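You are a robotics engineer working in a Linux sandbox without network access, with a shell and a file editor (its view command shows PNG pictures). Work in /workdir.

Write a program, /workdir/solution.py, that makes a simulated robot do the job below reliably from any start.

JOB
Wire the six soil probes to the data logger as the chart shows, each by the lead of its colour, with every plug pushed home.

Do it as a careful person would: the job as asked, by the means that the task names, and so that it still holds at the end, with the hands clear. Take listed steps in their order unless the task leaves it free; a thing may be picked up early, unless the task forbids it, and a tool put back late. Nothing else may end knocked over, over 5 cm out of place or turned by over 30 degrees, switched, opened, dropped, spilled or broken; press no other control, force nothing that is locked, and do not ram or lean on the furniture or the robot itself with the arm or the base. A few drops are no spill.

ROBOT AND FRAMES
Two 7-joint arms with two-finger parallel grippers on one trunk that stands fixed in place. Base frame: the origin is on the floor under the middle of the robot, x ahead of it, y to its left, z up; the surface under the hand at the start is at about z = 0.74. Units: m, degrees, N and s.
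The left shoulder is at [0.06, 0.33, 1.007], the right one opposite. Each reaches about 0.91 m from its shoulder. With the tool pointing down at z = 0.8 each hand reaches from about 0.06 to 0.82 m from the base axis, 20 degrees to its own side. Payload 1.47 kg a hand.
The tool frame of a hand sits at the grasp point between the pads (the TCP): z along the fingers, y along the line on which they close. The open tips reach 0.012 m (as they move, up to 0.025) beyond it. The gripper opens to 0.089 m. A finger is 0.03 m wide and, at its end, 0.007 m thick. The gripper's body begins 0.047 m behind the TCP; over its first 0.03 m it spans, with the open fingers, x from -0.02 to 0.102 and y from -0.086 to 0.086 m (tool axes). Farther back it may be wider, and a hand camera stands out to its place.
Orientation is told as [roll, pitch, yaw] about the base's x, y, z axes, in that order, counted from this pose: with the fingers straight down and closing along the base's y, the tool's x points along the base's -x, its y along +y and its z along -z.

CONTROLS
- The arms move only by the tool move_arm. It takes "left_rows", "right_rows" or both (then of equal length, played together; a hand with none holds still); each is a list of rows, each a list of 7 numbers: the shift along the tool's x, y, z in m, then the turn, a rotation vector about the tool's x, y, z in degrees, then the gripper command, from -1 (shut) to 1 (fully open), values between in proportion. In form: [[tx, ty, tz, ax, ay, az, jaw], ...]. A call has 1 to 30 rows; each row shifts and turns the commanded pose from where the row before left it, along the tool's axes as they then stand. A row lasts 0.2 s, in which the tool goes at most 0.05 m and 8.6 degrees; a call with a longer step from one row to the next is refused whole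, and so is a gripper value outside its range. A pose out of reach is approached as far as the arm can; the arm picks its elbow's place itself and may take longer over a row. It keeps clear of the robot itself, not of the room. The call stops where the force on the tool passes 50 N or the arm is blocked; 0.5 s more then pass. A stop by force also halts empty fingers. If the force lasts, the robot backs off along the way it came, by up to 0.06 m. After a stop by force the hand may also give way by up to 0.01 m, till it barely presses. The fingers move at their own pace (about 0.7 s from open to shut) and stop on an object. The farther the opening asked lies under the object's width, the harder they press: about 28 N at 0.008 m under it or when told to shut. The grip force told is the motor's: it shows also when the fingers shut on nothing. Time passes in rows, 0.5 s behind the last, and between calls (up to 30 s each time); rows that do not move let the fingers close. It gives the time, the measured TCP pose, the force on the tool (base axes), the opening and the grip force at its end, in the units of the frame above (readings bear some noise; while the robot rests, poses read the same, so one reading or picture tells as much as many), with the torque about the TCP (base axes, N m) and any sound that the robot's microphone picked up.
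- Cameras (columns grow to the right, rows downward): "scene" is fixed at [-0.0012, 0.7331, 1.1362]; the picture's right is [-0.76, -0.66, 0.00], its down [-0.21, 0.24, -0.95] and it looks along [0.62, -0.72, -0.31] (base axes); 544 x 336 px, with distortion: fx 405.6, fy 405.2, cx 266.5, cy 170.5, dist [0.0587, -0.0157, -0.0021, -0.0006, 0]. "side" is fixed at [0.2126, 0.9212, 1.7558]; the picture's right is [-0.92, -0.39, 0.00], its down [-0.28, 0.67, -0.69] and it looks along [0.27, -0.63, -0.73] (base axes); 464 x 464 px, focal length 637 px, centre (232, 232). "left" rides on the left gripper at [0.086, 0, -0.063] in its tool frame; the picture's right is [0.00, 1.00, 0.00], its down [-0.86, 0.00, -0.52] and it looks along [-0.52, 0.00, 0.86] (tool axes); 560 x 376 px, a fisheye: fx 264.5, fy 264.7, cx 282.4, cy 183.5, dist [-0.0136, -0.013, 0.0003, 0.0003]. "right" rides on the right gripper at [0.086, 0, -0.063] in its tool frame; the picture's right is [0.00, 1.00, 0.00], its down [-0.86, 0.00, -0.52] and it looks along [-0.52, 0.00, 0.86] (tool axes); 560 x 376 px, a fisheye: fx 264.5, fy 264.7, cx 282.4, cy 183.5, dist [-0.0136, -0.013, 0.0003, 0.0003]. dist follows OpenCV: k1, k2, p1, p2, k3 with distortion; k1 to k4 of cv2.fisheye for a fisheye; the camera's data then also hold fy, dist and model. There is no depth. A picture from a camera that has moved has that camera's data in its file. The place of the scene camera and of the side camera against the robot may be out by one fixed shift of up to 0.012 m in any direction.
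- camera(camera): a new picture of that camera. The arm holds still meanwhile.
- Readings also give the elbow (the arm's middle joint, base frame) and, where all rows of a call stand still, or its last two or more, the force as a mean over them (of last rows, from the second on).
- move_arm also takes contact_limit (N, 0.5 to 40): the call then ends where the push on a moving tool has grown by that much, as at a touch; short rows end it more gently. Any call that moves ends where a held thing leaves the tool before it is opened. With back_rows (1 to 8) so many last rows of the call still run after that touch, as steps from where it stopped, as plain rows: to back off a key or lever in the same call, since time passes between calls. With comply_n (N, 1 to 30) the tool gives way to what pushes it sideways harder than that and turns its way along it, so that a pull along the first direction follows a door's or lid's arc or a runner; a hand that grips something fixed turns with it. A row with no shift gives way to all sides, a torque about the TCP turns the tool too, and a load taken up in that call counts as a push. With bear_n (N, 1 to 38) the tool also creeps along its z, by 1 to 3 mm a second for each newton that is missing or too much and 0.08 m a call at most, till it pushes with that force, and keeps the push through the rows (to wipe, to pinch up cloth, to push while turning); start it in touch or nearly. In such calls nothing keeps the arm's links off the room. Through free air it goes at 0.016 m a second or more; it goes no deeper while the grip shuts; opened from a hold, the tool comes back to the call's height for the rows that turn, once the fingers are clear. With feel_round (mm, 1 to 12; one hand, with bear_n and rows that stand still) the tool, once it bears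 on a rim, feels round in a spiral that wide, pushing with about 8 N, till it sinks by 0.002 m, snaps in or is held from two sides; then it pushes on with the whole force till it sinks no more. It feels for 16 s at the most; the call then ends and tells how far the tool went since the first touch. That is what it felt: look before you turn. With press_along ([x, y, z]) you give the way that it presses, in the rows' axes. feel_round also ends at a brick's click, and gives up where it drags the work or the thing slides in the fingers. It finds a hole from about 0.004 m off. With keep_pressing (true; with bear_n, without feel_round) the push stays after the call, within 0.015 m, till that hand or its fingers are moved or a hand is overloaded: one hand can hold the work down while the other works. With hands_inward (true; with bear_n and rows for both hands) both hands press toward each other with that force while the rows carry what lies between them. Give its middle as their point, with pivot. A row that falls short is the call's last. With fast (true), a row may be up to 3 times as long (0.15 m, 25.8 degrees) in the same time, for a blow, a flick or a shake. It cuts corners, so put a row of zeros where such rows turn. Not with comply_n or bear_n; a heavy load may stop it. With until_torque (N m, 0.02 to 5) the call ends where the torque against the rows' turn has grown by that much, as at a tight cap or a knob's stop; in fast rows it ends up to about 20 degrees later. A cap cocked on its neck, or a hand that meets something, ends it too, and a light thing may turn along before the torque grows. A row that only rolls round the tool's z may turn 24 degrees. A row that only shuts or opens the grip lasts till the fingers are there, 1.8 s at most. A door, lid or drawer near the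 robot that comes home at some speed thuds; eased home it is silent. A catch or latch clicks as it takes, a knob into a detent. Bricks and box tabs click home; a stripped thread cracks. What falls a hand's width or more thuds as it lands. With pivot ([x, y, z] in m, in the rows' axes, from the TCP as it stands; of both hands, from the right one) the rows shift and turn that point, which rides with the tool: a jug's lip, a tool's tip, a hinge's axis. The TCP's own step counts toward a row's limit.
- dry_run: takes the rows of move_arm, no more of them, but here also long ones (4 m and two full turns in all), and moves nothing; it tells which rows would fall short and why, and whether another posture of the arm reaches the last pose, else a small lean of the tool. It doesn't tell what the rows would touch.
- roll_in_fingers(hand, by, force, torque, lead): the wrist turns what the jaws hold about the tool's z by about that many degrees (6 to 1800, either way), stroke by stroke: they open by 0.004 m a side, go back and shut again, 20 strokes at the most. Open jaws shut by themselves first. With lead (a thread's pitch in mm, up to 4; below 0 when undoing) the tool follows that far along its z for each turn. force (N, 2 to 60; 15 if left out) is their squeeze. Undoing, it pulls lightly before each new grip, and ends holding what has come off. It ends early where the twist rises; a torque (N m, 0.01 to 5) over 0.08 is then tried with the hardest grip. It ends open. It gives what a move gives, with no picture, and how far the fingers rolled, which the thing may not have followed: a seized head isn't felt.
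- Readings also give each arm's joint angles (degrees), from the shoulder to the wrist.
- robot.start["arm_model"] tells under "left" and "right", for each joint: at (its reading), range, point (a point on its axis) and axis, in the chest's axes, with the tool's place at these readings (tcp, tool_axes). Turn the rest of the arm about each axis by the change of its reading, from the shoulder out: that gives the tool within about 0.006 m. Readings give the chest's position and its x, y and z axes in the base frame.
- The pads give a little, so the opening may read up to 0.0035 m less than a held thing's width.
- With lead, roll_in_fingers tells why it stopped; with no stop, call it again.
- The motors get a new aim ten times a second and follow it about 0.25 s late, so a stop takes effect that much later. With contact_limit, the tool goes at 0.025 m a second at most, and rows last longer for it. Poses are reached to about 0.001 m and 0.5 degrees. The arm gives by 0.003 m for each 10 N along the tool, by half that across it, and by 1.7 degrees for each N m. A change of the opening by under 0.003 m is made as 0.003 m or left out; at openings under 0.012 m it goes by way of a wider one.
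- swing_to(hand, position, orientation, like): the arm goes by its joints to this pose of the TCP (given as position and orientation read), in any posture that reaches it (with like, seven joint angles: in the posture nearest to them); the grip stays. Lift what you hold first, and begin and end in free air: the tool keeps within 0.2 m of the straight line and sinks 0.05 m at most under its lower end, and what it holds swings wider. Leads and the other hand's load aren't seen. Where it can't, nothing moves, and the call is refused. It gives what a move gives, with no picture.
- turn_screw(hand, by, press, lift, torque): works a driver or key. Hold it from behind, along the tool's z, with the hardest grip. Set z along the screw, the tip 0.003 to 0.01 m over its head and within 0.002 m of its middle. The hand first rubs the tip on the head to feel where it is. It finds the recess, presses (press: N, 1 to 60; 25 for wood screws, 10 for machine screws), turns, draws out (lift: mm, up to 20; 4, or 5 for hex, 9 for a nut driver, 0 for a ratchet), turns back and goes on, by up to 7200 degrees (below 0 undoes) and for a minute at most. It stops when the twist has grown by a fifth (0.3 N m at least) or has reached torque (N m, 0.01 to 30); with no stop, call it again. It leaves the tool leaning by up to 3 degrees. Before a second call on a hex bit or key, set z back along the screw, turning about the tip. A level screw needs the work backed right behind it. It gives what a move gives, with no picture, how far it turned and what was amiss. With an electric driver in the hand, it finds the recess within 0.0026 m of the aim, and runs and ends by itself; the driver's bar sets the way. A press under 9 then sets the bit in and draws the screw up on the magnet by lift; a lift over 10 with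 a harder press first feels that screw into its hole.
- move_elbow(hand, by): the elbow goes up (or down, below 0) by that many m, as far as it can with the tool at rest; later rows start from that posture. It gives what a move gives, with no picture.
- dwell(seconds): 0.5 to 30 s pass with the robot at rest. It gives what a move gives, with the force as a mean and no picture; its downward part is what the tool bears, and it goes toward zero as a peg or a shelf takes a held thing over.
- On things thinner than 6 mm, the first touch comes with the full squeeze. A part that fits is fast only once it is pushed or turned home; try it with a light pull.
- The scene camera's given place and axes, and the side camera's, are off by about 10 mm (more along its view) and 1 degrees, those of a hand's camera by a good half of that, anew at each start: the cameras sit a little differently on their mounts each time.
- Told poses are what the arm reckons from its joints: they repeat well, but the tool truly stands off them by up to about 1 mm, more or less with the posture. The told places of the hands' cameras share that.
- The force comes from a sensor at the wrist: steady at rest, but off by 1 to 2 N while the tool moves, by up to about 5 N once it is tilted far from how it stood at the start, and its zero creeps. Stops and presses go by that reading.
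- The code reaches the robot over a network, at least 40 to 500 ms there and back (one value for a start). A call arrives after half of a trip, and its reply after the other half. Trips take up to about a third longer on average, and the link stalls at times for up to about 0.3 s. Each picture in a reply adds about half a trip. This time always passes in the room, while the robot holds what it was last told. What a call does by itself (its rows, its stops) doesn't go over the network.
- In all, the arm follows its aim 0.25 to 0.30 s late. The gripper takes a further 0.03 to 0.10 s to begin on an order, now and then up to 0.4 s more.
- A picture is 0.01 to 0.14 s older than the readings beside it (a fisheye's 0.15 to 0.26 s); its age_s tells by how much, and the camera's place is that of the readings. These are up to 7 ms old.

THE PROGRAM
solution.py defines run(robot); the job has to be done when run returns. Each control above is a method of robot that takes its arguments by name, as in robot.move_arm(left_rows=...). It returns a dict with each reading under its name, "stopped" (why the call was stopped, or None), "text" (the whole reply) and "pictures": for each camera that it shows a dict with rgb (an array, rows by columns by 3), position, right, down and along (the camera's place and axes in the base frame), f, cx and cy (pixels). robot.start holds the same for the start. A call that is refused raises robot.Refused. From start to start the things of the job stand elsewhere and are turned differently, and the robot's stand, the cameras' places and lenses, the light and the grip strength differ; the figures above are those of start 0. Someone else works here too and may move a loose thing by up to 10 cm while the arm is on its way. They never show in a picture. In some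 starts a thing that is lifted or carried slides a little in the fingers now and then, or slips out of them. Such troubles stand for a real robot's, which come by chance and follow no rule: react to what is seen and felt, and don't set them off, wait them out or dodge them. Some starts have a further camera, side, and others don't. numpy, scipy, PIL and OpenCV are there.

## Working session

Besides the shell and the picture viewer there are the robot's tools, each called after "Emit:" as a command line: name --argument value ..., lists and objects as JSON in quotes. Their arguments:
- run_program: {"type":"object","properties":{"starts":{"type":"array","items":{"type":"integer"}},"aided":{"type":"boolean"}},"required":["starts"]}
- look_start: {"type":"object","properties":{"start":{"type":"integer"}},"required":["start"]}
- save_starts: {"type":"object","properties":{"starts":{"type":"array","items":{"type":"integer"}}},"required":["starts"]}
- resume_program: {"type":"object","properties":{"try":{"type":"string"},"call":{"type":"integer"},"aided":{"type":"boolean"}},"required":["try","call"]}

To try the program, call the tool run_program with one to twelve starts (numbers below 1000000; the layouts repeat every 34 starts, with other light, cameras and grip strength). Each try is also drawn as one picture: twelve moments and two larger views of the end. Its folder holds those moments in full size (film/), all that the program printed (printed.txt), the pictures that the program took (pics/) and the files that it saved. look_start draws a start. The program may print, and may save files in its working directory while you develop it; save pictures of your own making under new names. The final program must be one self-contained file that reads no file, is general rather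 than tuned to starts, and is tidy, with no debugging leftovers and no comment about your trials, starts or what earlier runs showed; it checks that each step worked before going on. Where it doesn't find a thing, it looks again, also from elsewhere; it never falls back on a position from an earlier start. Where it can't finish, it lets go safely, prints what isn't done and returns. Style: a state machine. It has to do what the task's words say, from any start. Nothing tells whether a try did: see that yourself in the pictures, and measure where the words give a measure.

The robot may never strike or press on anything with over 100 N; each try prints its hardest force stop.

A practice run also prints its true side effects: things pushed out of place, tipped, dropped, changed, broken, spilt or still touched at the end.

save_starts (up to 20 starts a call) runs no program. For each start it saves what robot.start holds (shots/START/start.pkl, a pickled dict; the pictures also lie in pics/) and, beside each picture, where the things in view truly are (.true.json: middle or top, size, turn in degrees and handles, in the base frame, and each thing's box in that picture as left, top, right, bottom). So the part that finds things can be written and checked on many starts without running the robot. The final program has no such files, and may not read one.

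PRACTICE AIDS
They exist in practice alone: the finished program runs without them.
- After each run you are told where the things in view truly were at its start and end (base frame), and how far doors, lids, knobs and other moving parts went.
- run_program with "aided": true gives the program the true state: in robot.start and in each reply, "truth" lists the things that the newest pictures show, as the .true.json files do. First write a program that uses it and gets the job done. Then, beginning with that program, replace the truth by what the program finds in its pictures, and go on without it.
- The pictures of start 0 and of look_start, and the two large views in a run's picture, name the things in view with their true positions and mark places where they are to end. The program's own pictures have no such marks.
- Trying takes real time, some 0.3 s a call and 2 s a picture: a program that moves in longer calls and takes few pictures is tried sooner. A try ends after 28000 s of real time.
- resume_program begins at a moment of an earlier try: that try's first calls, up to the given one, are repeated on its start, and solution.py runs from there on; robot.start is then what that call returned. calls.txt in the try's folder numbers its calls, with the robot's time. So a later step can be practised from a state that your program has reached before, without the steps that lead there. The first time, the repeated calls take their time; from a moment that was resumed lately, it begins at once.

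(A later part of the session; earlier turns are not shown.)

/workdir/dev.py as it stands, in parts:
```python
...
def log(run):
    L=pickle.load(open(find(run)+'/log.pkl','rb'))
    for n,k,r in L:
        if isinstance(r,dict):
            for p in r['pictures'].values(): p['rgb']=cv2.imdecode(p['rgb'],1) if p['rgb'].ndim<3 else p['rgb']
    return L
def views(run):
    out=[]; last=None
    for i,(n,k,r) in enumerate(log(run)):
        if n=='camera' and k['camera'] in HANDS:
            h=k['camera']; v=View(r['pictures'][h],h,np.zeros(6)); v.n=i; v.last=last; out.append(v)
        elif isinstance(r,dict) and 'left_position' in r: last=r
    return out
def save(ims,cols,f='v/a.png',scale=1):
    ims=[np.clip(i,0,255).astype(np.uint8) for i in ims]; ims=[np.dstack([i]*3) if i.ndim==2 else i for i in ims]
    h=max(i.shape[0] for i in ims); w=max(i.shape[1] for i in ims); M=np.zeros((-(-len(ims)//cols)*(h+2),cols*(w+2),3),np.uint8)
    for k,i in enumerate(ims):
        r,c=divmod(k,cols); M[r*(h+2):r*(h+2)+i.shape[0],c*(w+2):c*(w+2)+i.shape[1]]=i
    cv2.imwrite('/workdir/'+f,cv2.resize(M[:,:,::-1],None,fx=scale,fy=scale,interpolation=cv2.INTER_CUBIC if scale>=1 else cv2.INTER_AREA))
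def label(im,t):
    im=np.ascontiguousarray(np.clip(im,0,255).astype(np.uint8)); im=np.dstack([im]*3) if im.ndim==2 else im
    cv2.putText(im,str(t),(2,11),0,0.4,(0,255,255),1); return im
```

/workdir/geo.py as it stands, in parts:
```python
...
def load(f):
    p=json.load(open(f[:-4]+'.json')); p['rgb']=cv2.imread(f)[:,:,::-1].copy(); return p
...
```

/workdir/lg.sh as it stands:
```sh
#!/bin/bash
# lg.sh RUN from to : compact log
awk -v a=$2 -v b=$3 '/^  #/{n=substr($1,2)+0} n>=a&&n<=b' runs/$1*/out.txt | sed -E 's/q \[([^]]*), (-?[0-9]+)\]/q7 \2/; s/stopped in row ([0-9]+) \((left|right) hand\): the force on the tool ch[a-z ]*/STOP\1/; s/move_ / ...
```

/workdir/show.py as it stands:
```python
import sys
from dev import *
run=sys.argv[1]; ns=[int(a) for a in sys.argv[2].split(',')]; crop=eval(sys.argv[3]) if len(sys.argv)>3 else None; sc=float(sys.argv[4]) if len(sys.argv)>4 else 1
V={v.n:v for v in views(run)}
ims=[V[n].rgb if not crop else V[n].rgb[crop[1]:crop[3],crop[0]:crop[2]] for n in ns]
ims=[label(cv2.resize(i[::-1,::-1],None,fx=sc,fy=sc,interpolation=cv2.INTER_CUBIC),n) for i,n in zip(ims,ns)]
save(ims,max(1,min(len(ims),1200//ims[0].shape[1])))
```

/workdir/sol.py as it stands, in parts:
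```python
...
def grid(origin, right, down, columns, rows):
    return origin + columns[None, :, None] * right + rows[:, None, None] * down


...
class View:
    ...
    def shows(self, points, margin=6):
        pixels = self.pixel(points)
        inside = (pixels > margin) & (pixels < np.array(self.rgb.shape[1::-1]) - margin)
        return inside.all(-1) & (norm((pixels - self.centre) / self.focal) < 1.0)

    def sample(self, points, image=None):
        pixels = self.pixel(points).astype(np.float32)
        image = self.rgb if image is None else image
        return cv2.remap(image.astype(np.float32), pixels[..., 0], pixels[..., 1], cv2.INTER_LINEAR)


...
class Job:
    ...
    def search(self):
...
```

View /workdir/runs/064_start1/film.png

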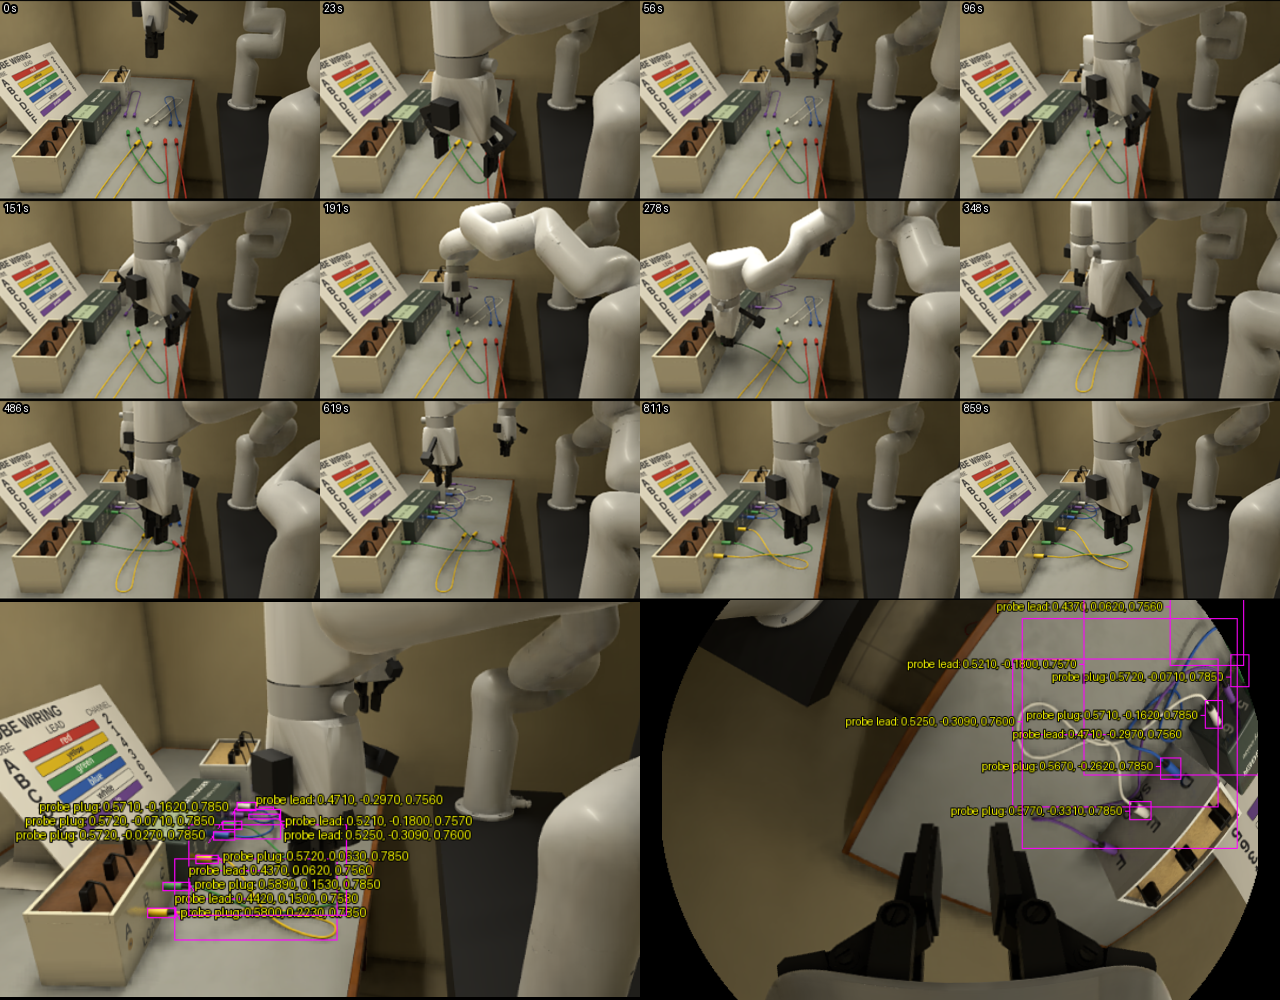

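```bash
cd /workdir && ./lg.sh 064_start4 243 268 150; python show.py 064_start4 242,246,257,261,272 "(100,40,460,376)" 1.6
```

```text
  #243 camera left
 == GRIP green [0.5251 0.1992 0.7472] yaw -60 sc 0.95 c 0.04 > 0.2 left sw -60 grip (7 0 9 0) roll 0/12 (cpu 70)
  #244 l 2 [0.5134 0.2197 0.8659] [-0.1 -7.2 -60.1] q7 89 F [-0.4 -0.4 -0.2] gap 0.0216 t 600.6 
  #245 l 4 [0.5171 0.2132 0.8067] [-0.1 -7.1 -59.7] q7 86 F [-0.4 -0.4 -0.3] gap 0.0216 t 604.2 
  #246 camera left
  #247 l 1 [0.5184 0.211 0.7841] [-0.1 -7.1 -59.7] q7 85 F [-0.1 -0.5 -0.2] gap 0.0216 t 606.7 
  #248 l 6 [0.519 0.2098 0.7732] [-0.1 -7.1 -59.7] q7 85 F [-0.1 -0.6 0.7] gap 0.0221 t 608.9 
  #249 l 12 [0.5201 0.2097 0.7705] [-0.2 -7.1 -59.7] q7 85 F [-0.4 -0.4 1.8] gap 0.0221 t 611.2 >> STOP8
  #250 l 1 [0.5193 0.2091 0.7711] [-0.1 -7.1 -59.7] q7 85 F [-0.5 -0.5 1.1] gap 0.0216 t 612.2 
  #251 l 1 [0.5221 0.2097 0.7768] [0.4 -7.2 -59.6] q7 85 F [0.5 -0.5 11.0] gap 0.0028 t 613.5 
GRIP: the green plug is not held well enough to be pushed
 == RECOVER  (cpu 70)
 == PUT_DOWN  (cpu 70)
  #252 l 10 [0.4779 0.2142 0.8249] [-0.1 -6.9 -59.6] q7 88 F [1.9 -3.1 -1.3] gap 0.0028 t 618.8 >> STOP7
PUT_DOWN: the left arm was stopped on its way
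 == RECOVER  (cpu 70)
  #253 l 20 [0.4784 0.2144 0.7775] [0.0 -7.1 -59.7] q7 84 F [2.3 -3.9 0.6] gap 0.0028 t 623.2 >> STOP18
  #254 l 1 [0.4766 0.217 0.7766] [0.0 -7.0 -59.7] q7 83 F [-0.1 -0.4 -0.2] gap 0.0221 t 624.7 
  #255 l 4 [0.4772 0.2171 0.9301] [-0.2 -6.8 -59.2] q7 94 F [-0.1 -0.8 0.0] gap 0.0221 t 626.3 
  #256 camera left
 == PLAN [0.6032 0.3629 0.7853 9.4] [0.6209 0.1046 0.7857 -4.1] [0.6121 -0.1724 0.7857 2.5] (cpu 71)
 == LOOK green [0.5234 0.1926 0.7472] yaw -60 sc 0.92 c 0.20 > 0.2 left sw -60 grip (0 0 -16 0) roll None spot [0.4574 0.0681 0.7472] -60 (cpu 74)
  #257 l 5 [0.5321 0.1786 0.9295] [-0.3 0.1 -59.9] q7 103 F [-0.4 -0.2 -0.2] gap 0.0221 t 632.2 
  #258 camera left
 == GRIP green [0.5215 0.1957 0.7472] yaw -60 sc 0.99 c 0.23 > 0.2 left sw -60 grip (0 0 -16 0) roll None spot [0.4574 0.0681 0.7472] -60 (cpu 76)
  #259 l 2 [0.53 0.183 0.8651] [-0.3 0.2 -59.8] q7 100 F [-0.2 -0.3 -0.5] gap 0.0221 t 635.4 
  #260 l 4 [0.5294 0.1822 0.8048] [-0.2 0.1 -59.9] q7 97 F [-0.1 -0.6 -0.2] gap 0.0221 t 639.0 
  #261 camera left
  #262 l 1 [0.5301 0.1825 0.783] [0.2 0.2 -59.4] q7 97 F [0.3 -0.5 -0.3] gap 0.0221 t 641.2 
  #263 l 6 [0.5303 0.1824 0.7706] [0.1 0.2 -59.3] q7 96 F [-0.1 -0.8 -0.2] gap 0.0221 t 643.2 
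  #264 l 12 [0.53 0.1817 0.7655] [0.1 0.2 -59.4] q7 96 F [-0.3 -0.6 0.2] gap 0.0221 t 646.6 >> STOP12
  #265 l 1 [0.53 0.1817 0.7655] [0.1 0.2 -59.4] q7 96 F [-0.5 -0.7 0.2] gap 0.0221 t 647.7 
  #266 l 1 [0.5299 0.182 0.7663] [0.1 0.2 -59.4] q7 96 F [-0.1 -0.7 -0.2] gap 0.0129 t 648.9 
 == PUT_DOWN  (cpu 76)
  #267 l 10 [0.4708 0.0623 0.8306] [0.1 0.1 -59.3] q7 114 F [2.9 0.7 -1.3] gap 0.0129 t 658.1 >> STOP9
PUT_DOWN: the left arm was stopped on its way
 == RECOVER  (cpu 76)
  #268 l 22 [0.4716 0.0633 0.7679] [0.1 0.0 -59.3] q7 111 F [2.4 0.1 0.9] gap 0.0129 t 663.6 >> STOP22Traceback (most recent call last):
  File "/workdir/show.py", line 5, in <module>
    ims=[V[n].rgb if not crop else V[n].rgb[crop[1]:crop[3],crop[0]:crop[2]] for n in ns]
                                   ~^^^
KeyError: 242
```

View /workdir/v/a.png

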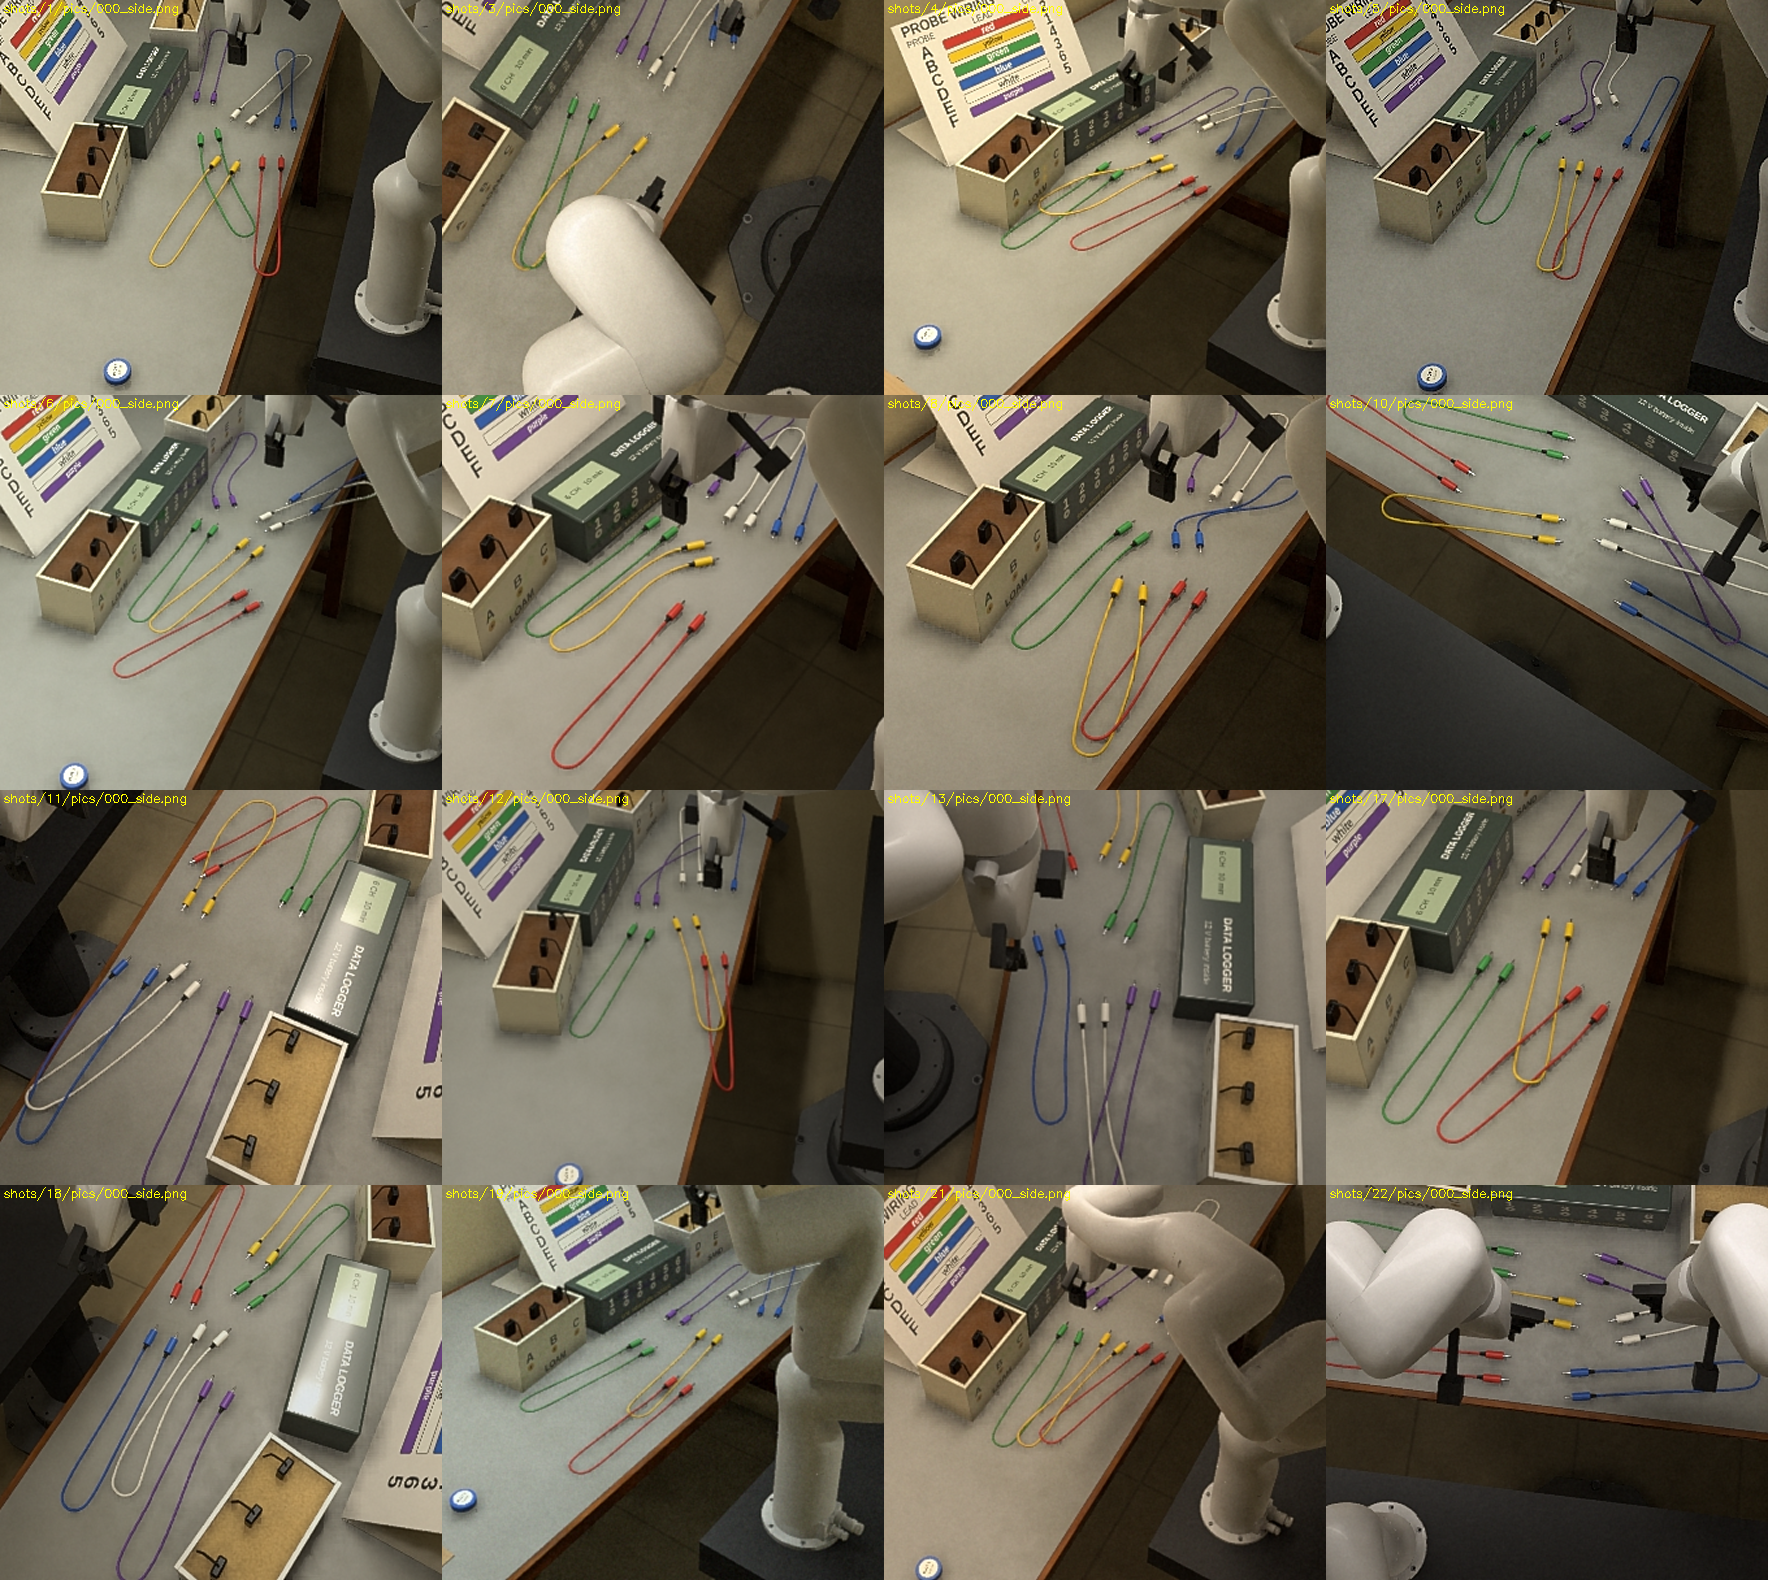

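```bash
cd /workdir && python show.py 064_start4 243,246,256,261 "(100,40,460,376)" 1.6
```

```text
(no output)
```

View /workdir/v/a.png

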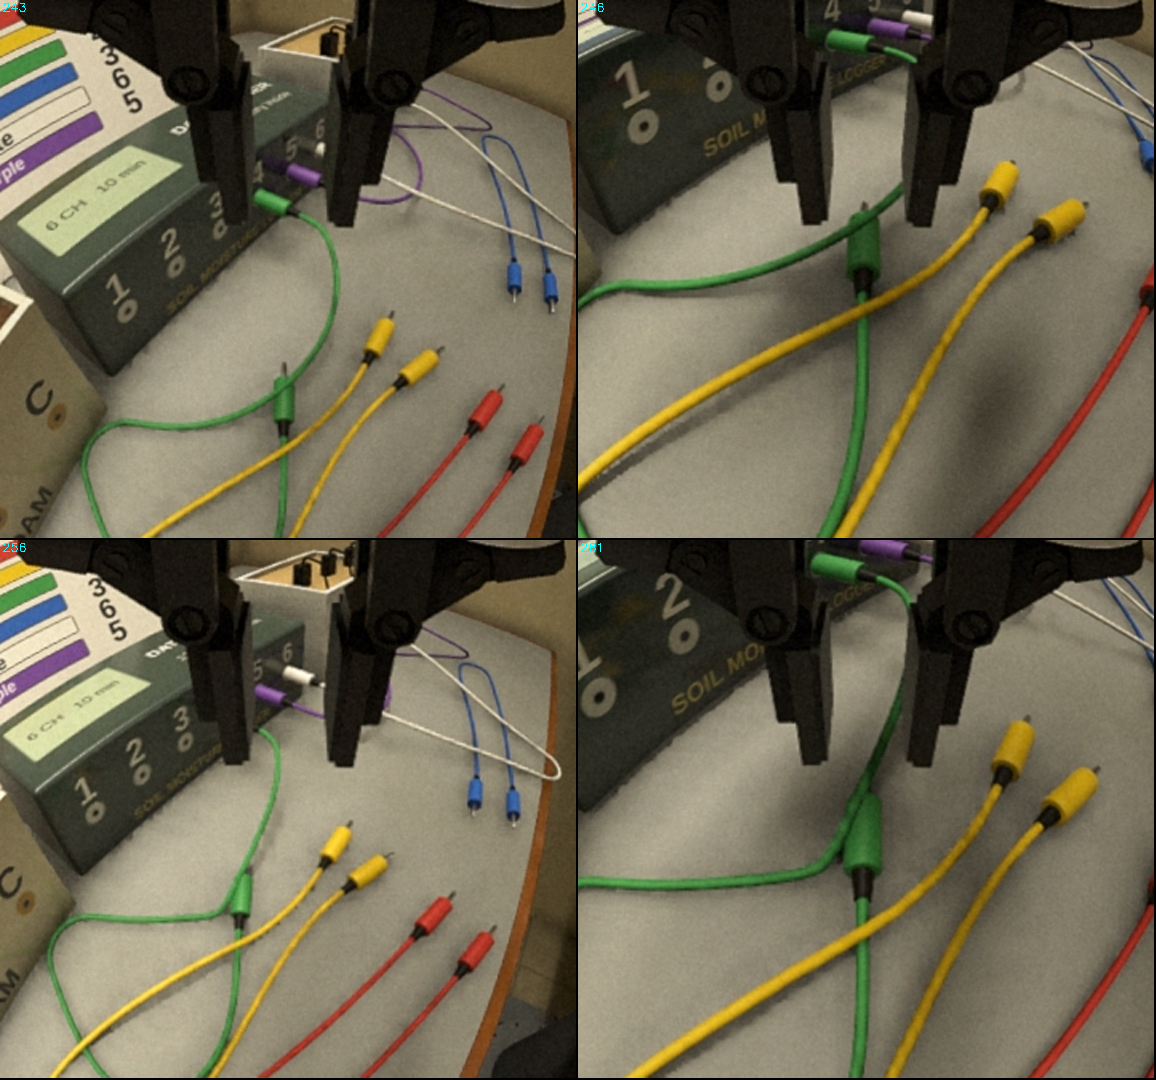

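```bash
cd /workdir && grep -h "stopped in row" runs/064_start4/out.txt | sed -E 's/.*>> //' | sort | uniq -c | sort -rn | head -3; python - <<'E'
import pickle
L=pickle.load(open('/workdir/runs/064_start4/log.pkl','rb'))
print(L[252][2]['stopped']); print(L[267][2]['stopped'])
L=pickle.load(open('/workdir/runs/064_start13/log.pkl','rb'))
for n in (225,226,243,258,269): print(n,L[n][2]['stopped'])
E
./lg.sh 064_start13 208 228 150; python show.py 064_start7 311,329,356,405,420,431 "(130,60,430,376)" 1.3
```

```text
      6 stopped in row 12 (left hand): the force on the tool changed
      5 stopped in row 14 (left hand): the force on the tool changed
      5 stopped in row 11 (left hand): the force on the tool changed
stopped in row 7 (left hand): the force on the tool changed by as much as was asked; the commanded pose now lies on the row's line, as far along as the tool got
stopped in row 9 (left hand): the force on the tool changed by as much as was asked; the commanded pose now lies on the row's line, as far along as the tool got
225 stopped in row 1 (right hand): the force on the tool changed by as much as was asked; the commanded pose now lies on the row's line, as far along as the tool got
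226 stopped in row 4 (right hand): the force on the tool changed by as much as was asked; the commanded pose now lies on the row's line, as far along as the tool got
243 stopped in row 1 (right hand): the force on the tool changed by as much as was asked; the commanded pose now lies on the row's line, as far along as the tool got
258 stopped in row 1 (right hand): the force on the tool changed by as much as was asked; the commanded pose now lies on the row's line, as far along as the tool got
269 stopped in row 1 (right hand): the force on the tool changed by as much as was asked; the commanded pose now lies on the row's line, as far along as the tool got
  #208 r 3 [0.6097 0.0816 0.9304] [0.1 -12.1 -2.7] q7 -149 F [-0.1 -0.3 0.2] gap 0.0217 t 514.4 
  #209 r 30 [0.6134 0.0668 0.9307] [-5.9 -10.2 -45.4] q7 -101 F [0.4 -0.5 0.7] gap 0.0217 t 516.9 >> right hand out of reach approached as far as the 
  #210 r 12 [0.6126 0.0655 0.9295] [-6.1 -9.6 -46.5] q7 -101 F [0.5 -0.7 0.4] gap 0.0217 t 517.9 >> right hand out of reach approached as far as the a
  #211 r 24 [0.627 -0.001 0.9301] [-35.4 -0.7 76.6] q7 -175 F [0.4 0.1 0.2] gap 0.0217 t 523.6 >> right hand out of reach approached as far as the arm
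LOOK: the right arm fell short of its goal
 == RECOVER  (cpu 66)
  #212 camera right
 == PLAN [0.6660 0.3788 0.7837 17.2] [0.6626 0.0998 0.7842 -2.9] [0.6980 -0.1732 0.7842 -4.0] (cpu 67)
 == LOOK white [ 0.5527 -0.0345  0.7457] yaw 100 sc 0.74 c 0.18 > 2.1 right sw -25 grip (0 0 18 0) roll None spot [0.5482 0.039  0.7457] 100 (cpu 70)
  #213 r 5 [0.4605 -0.0024 0.9903] [-35.4 -0.7 76.6] q7 -164 F [0.1 0.2 0.0] gap 0.0217 t 530.1 
  #214 swing r 0 [0.481 -0.08 0.9805] [-0.1 -0.1 100.7] q7 96 F [0.2 -0.6 0.4] gap 0.0217 t 536.2 
  #215 r 6 [0.5559 -0.0524 0.9297] [-0.1 -0.2 100.2] q7 88 F [0.0 -0.5 0.3] gap 0.0217 t 538.3 
  #216 camera right
 == GRIP white [ 0.5533 -0.0346  0.7456] yaw 96 sc 0.79 c 0.18 > 2.1 right sw -25 grip (0 0 18 0) roll None spot [0.5482 0.039  0.7457] 96 (cpu 72)
  #217 r 2 [0.556 -0.0522 0.8638] [0.3 0.0 96.2] q7 89 F [0.1 -0.7 0.4] gap 0.0217 t 542.4 
  #218 r 4 [0.5556 -0.0527 0.8034] [0.2 0.0 96.3] q7 86 F [-0.1 -0.5 0.6] gap 0.0217 t 546.1 
  #219 camera right
  #220 r 1 [0.5557 -0.0523 0.7815] [-0.1 0.4 95.8] q7 86 F [0.0 -0.3 0.3] gap 0.0217 t 548.5 
  #221 r 6 [0.5558 -0.0525 0.7697] [-0.1 0.4 95.8] q7 86 F [0.2 -0.1 1.0] gap 0.0217 t 550.6 
  #222 r 12 [0.5561 -0.052 0.7682] [-0.1 0.4 95.8] q7 85 F [0.0 -0.3 1.5] gap 0.022 t 552.5 >> STOP5
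  #223 r 1 [0.556 -0.0521 0.7682] [-0.1 0.4 95.8] q7 85 F [0.1 0.0 1.2] gap 0.022 t 553.6 
  #224 r 1 [0.5563 -0.0525 0.7693] [-0.1 0.3 95.8] q7 85 F [0.2 -1.3 2.9] gap 0.0129 t 555.1 
  #225 r 1 [0.5587 -0.0692 0.7708] [-0.4 -0.1 95.8] q7 83 F [2.3 2.7 1.4] gap 0.0129 t 557.1 >> STOP1
GRIP: the right arm was stopped on its way
 == RECOVER  (cpu 72)
 == PUT_DOWN  (cpu 72)
  #226 r 10 [0.5651 -0.0749 0.8275] [-0.5 -0.2 95.9] q7 85 F [3.0 4.4 -1.4] gap 0.0129 t 561.4 >> STOP4
PUT_DOWN: the right arm was stopped on its way
 == RECOVER  (cpu 72)
  #227 r 22 [0.5661 -0.0728 0.7715] [-0.7 -0.4 96.1] q7 83 F [1.4 2.3 1.3] gap 0.0129 t 566.8 >> STOP22
  #228 r 1 [0.5653 -0.0742 0.7699] [-0.7 -0.4 96.1] q7 83 F [0.1 -0.9 0.6] gap 0.022 t 568.1 
```

View /workdir/v/a.png

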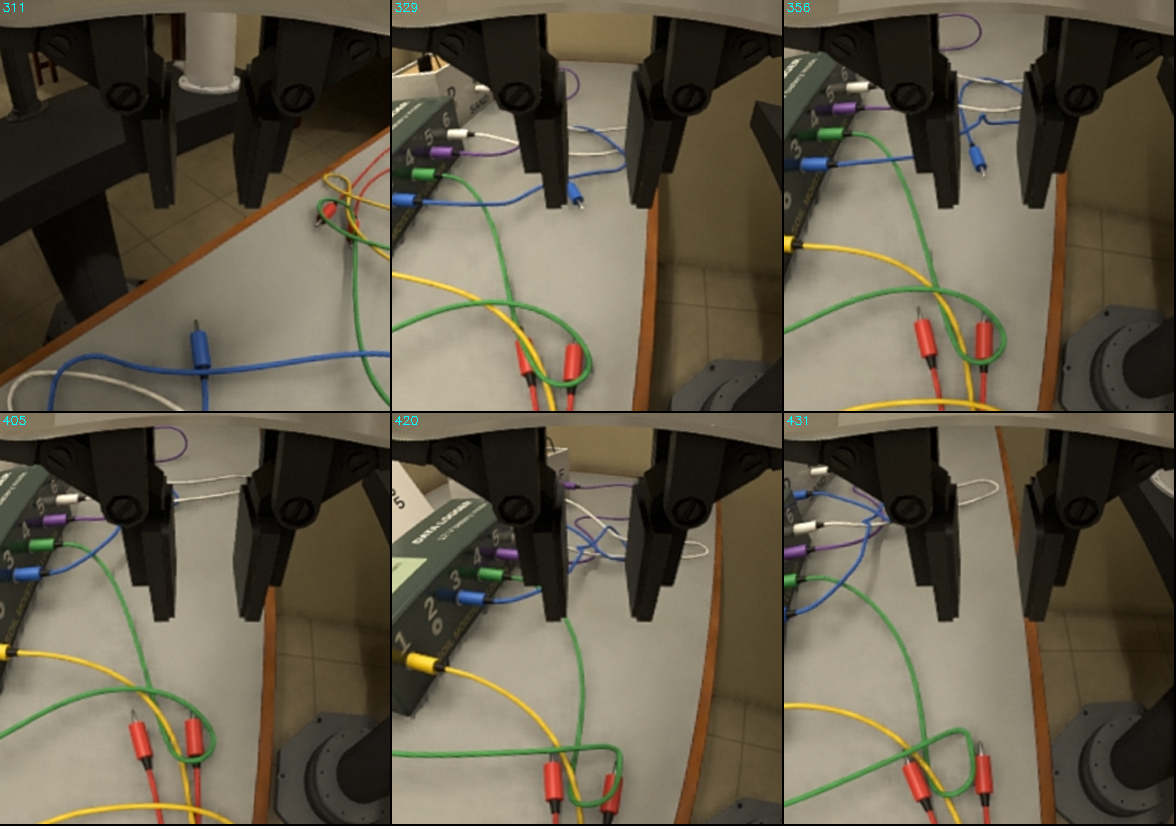

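```bash
cd /workdir && for s in 3 5 8 10; do echo "--- $s"; python sl.py 064_start$s | grep '!' | cut -c1-200; done; grep -h -B3 "^CARRY" runs/064_start8/out.txt runs/064_start4/out.txt| grep '#' | sed -E 's/q \[[^]]*\]//' | cut -c1-200; ./lg.sh 064_start17 143 149 150; ./lg.sh 064_start17 312 334 150 | grep -E "==|camera"; python show.py 064_start17 145,277,314,331 "(100,40,460,376)" 1.5
```

```text
--- 3
 !38 SURVEY: the chart can't be read !75 SURVEY: the chart can't be read !111 SURVEY: the chart can't be read !147 SURVEY: the chart can't be read !183 SURVEY: the chart can't be read !219 SURVEY: the
630 yellow 0.500,0.080,-95 c0.07 >0.1 l-60 (7,0,9,0) !636 GRIP: the fingers don't get the yellow plug alone
739 yellow 0.541,0.085,-79 c0.10 >1.0 l-60 (12,0,9,0) r-14/12 !747 GRIP: the yellow plug is not held well enough to be pushed SLIP !748 PUT_DOWN: the left arm was stopped on its way
--- 5
131 purple 0.544,-0.165,81 c0.05 >1.4 l10 (7,-7,9,0) !139 GRIP: the purple plug is not held well enough to be pushed
--- 8
42 purple 0.624,-0.137,116 c0.03 >2.2 r-60 (7,-7,9,0) SLIP !51 CARRY: the right arm was stopped on its way
306 yellow 0.572,0.117,-82 c0.07 >0.1 l-60 (7,0,9,0) r-7/12 !312 GRIP: the fingers don't get the yellow plug alone
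363 yellow 0.644,0.018,-41 c0.06 >0.1 l-60 (7,0,9,0) r-7/12 !372 CARRY: the left arm was stopped on its way
--- 10
267 yellow 0.395,0.071,-66 c0.07 >1.0 l-60 (12,0,9,0) !275 GRIP: the yellow plug is not held well enough to be pushed
  #50 move_ r 1 [0.6261, -0.1485, 0.7698] [-7.1, -6.8, 116.1]  F [0.2, 0.2, 0.9] gap 0.0128 t 113.6 
  #51 move_ r 25 [0.605, -0.3861, 0.8289] [-0.1, -6.6, 2.0]  F [0.3, 0.7, 0.8] gap 0.0 t 126.5 >> heard: thud | stopped in row 20 (right hand): the held thing left the tool
  #371 move_ l 1 [0.6348, 0.0257, 0.7677] [-0.1, -7.0, -42.1]  F [-0.9, -1.0, 0.7] gap 0.0128 t 1076.3 
  #372 move_ l 20 [0.5961, 0.1732, 0.8304] [-6.0, -7.1, 0.8]  F [0.7, -5.4, -0.8] gap 0.0128 t 1086.7 >> stopped in row 14 (left hand): the force on the tool changed
  #49 move_ l 1 [0.5639, 0.2217, 0.7715] [6.8, -7.1, -94.6]  F [-0.4, -0.4, 0.6] gap 0.0123 t 102.2 
  #50 move_ l 26 [0.5362, 0.2436, 0.8308] [4.7, -7.4, -61.4]  F [-0.3, 0.0, 0.2] gap 0.0 t 106.9 >> stopped in row 9 (left hand): the held thing left the tool; 
  #143 swing l 0 [0.4797 0.0796 0.9803] [-0.1 -0.1 66.8] q7 -116 F [-0.2 0.4 0.2] gap 0.0216 t 334.2 
  #144 l 11 [0.607 0.166 0.93] [-37.9 0.2 92.3] q7 -118 F [0.4 0.4 -0.9] gap 0.0216 t 337.1 
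  #145 camera left
 == RAKE green [0.6135 0.1643 0.7453] yaw -96 sc 0.75 c 0.25 > 1.3 left sw -60 grip None roll None (cpu 59)
  #146 l 2 [0.6062 0.1642 0.8622] [-38.1 -0.1 92.3] q7 -126 F [0.7 0.6 -1.1] gap 0.0216 t 339.3 
  #147 l 1 [0.606 0.164 0.8622] [-38.1 -0.1 92.3] q7 -126 F [0.5 0.6 -0.8] gap 0.0 t 340.3 
  #148 l 3 [0.606 0.1647 0.8073] [-38.1 -0.1 92.3] q7 -135 F [-0.6 0.6 1.4] gap 0.0 t 343.8 >> STOP3
RAKE: the left arm was stopped on its way
 == RECOVER  (cpu 59)
  #149 l 1 [0.606 0.1636 0.8071] [-38.2 -0.1 92.3] q7 -135 F [0.8 0.8 0.7] gap 0.022 t 345.1 
  #314 camera left
 == GRIP blue [ 0.4665 -0.0891  0.7453] yaw -23 sc 0.90 c 0.15 > 2.0 left sw 10 grip (0 0 9 0) roll None spot [ 0.4225 -0.1028  0.7454] 37 (cpu 132)
  #317 camera left
 == PUT_DOWN  (cpu 132)
 == LOOK blue [ 0.4225 -0.1028  0.7454] yaw 37 sc 1.00 c 0.08 > 2.0 right sw -60 grip (12 0 9 0) roll 26/12 (cpu 133)
  #329 camera right
 == PLAN [0.6886 0.3188 0.7829 7.0] [0.6572 0.0536 0.7839 2.4] [0.6871 -0.2109 0.7846 -15.9] (cpu 134)
 == LOOK red [0.4195 0.1942 0.7454] yaw -110 sc 0.65 c 0.05 > 0.0 left sw -60 grip (7 0 9 0) roll 0/12 (cpu 135)
  #334 camera left
 == GRIP red [0.4218 0.1983 0.7454] yaw -119 sc 0.96 c 0.04 > 0.0 left sw -60 grip (7 0 9 0) roll 0/12 (cpu 136)Traceback (most recent call last):
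  File "/workdir/show.py", line 5, in <module>
    ims=[V[n].rgb if not crop else V[n].rgb[crop[1]:crop[3],crop[0]:crop[2]] for n in ns]
                                   ~^^^
KeyError: 331
```

View /workdir/v/a.png

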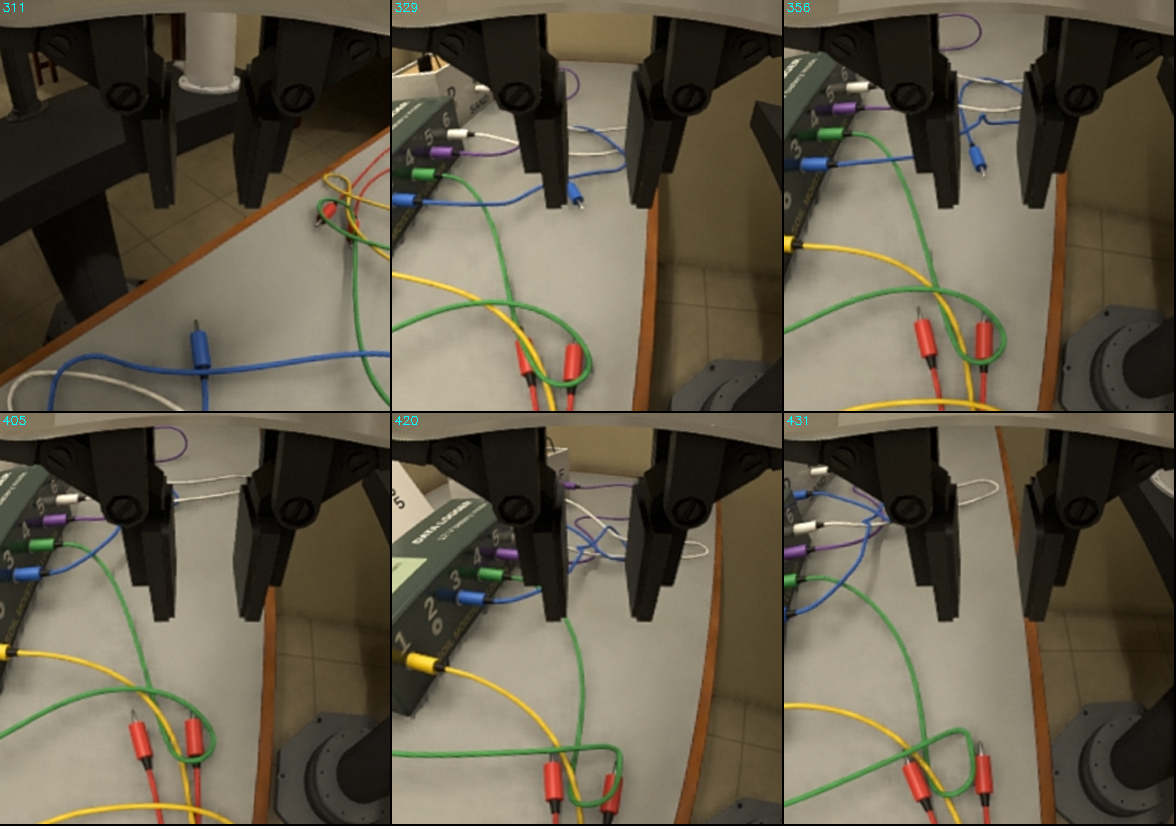

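```bash
cd /workdir && sed -i 's/^ims=\[V\[n\]/ns=[min(V,key=lambda k:abs(k-n)) for n in ns]\nims=[V[n]/' show.py && python show.py 064_start17 145,277,314,329 "(100,40,460,376)" 1.3
```

```text
(no output)
```

View /workdir/v/a.png

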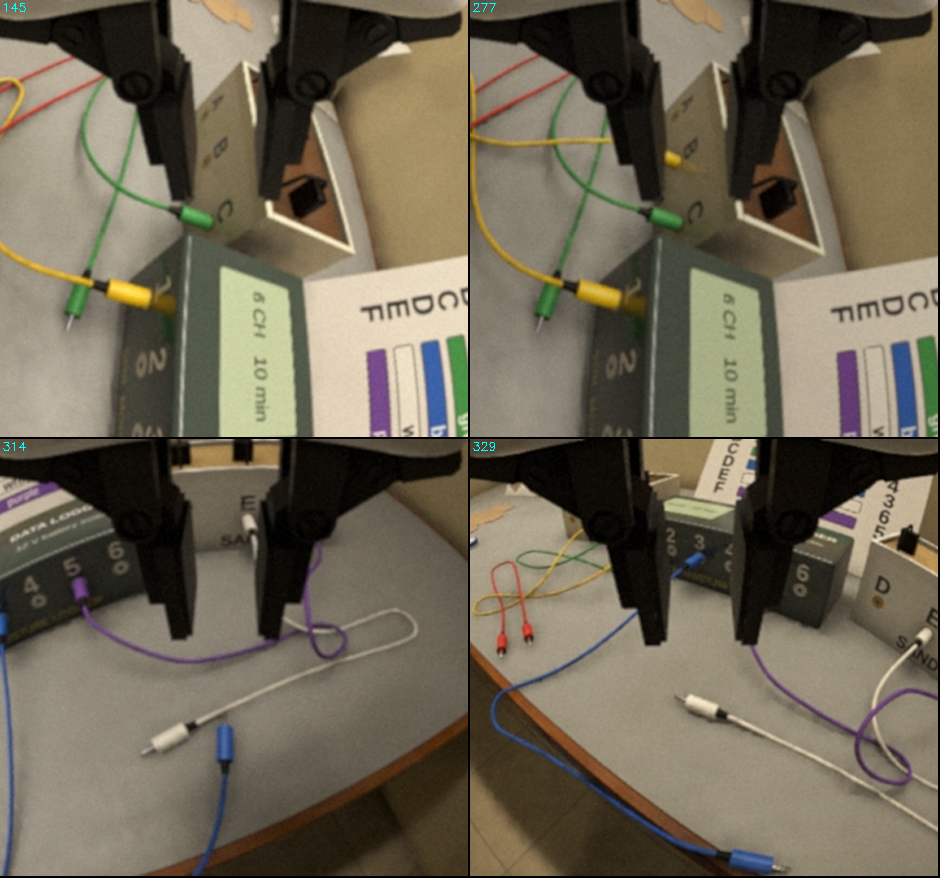

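```bash
cd /workdir && cat dev.py | head -40; cat > top.py <<'E'
import sys,re
from dev import *
import sol
def tops(run,ns=None,step=0.0025):
    txt=open(glob.glob(f'/workdir/runs/{run}')[0]+'/out.txt').read()
    m=re.search(r'== PLAN \[.*?\] \[(\S+) (\S+)',txt); x,y=float(m.group(1)),float(m.group(2))
    pts=sol.grid(np.array([x+0.03,y+0.45,0.745]),np.array([0,-1.,0]),np.array([-1.,0,0]),np.arange(0,0.9,step),np.arange(0,0.39,step))
    G=[(int(a),b+'>'+c) for a,b,c in re.findall(r'#(\d+) camera \w+\n == GRIP (\w+).*?> (\S+)',txt)]
    V={v.n:v for v in views(run)}; out=[]
    for n,l in G:
        if ns and n not in ns: continue
        v=V[n]; im=(v.sample(pts)*v.shows(pts)[...,None]).astype(np.uint8)
        out.append(label(np.ascontiguousarray(im),f'{n} {l}'))
    return out
if __name__=='__main__':
    ims=[]
    for r in sys.argv[1:]: ims+=tops(r)[:12]
    save(ims,4)
E
python top.py 064_start7 064_start10
```

```text
import pickle, numpy as np, cv2, json, glob, time
from sol import *
np.set_printoptions(precision=4,suppress=True,linewidth=200)
def find(run): return run if run.startswith('runs/') else sorted(glob.glob(f'/workdir/runs/{run}'))[-1]
def log(run):
    L=pickle.load(open(find(run)+'/log.pkl','rb'))
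    for n,k,r in L:
        if isinstance(r,dict):
            for p in r['pictures'].values(): p['rgb']=cv2.imdecode(p['rgb'],1) if p['rgb'].ndim<3 else p['rgb']
    return L
def views(run):
    out=[]; last=None
    for i,(n,k,r) in enumerate(log(run)):
        if n=='camera' and k['camera'] in HANDS:
            h=k['camera']; v=View(r['pictures'][h],h,np.zeros(6)); v.n=i; v.last=last; out.append(v)
        elif isinstance(r,dict) and 'left_position' in r: last=r
    return out
def save(ims,cols,f='v/a.png',scale=1):
    ims=[np.clip(i,0,255).astype(np.uint8) for i in ims]; ims=[np.dstack([i]*3) if i.ndim==2 else i for i in ims]
    h=max(i.shape[0] for i in ims); w=max(i.shape[1] for i in ims); M=np.zeros((-(-len(ims)//cols)*(h+2),cols*(w+2),3),np.uint8)
    for k,i in enumerate(ims):
        r,c=divmod(k,cols); M[r*(h+2):r*(h+2)+i.shape[0],c*(w+2):c*(w+2)+i.shape[1]]=i
    cv2.imwrite('/workdir/'+f,cv2.resize(M[:,:,::-1],None,fx=scale,fy=scale,interpolation=cv2.INTER_CUBIC if scale>=1 else cv2.INTER_AREA))
def label(im,t):
    im=np.ascontiguousarray(np.clip(im,0,255).astype(np.uint8)); im=np.dstack([im]*3) if im.ndim==2 else im
    cv2.putText(im,str(t),(2,11),0,0.4,(0,255,255),1); return im
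```

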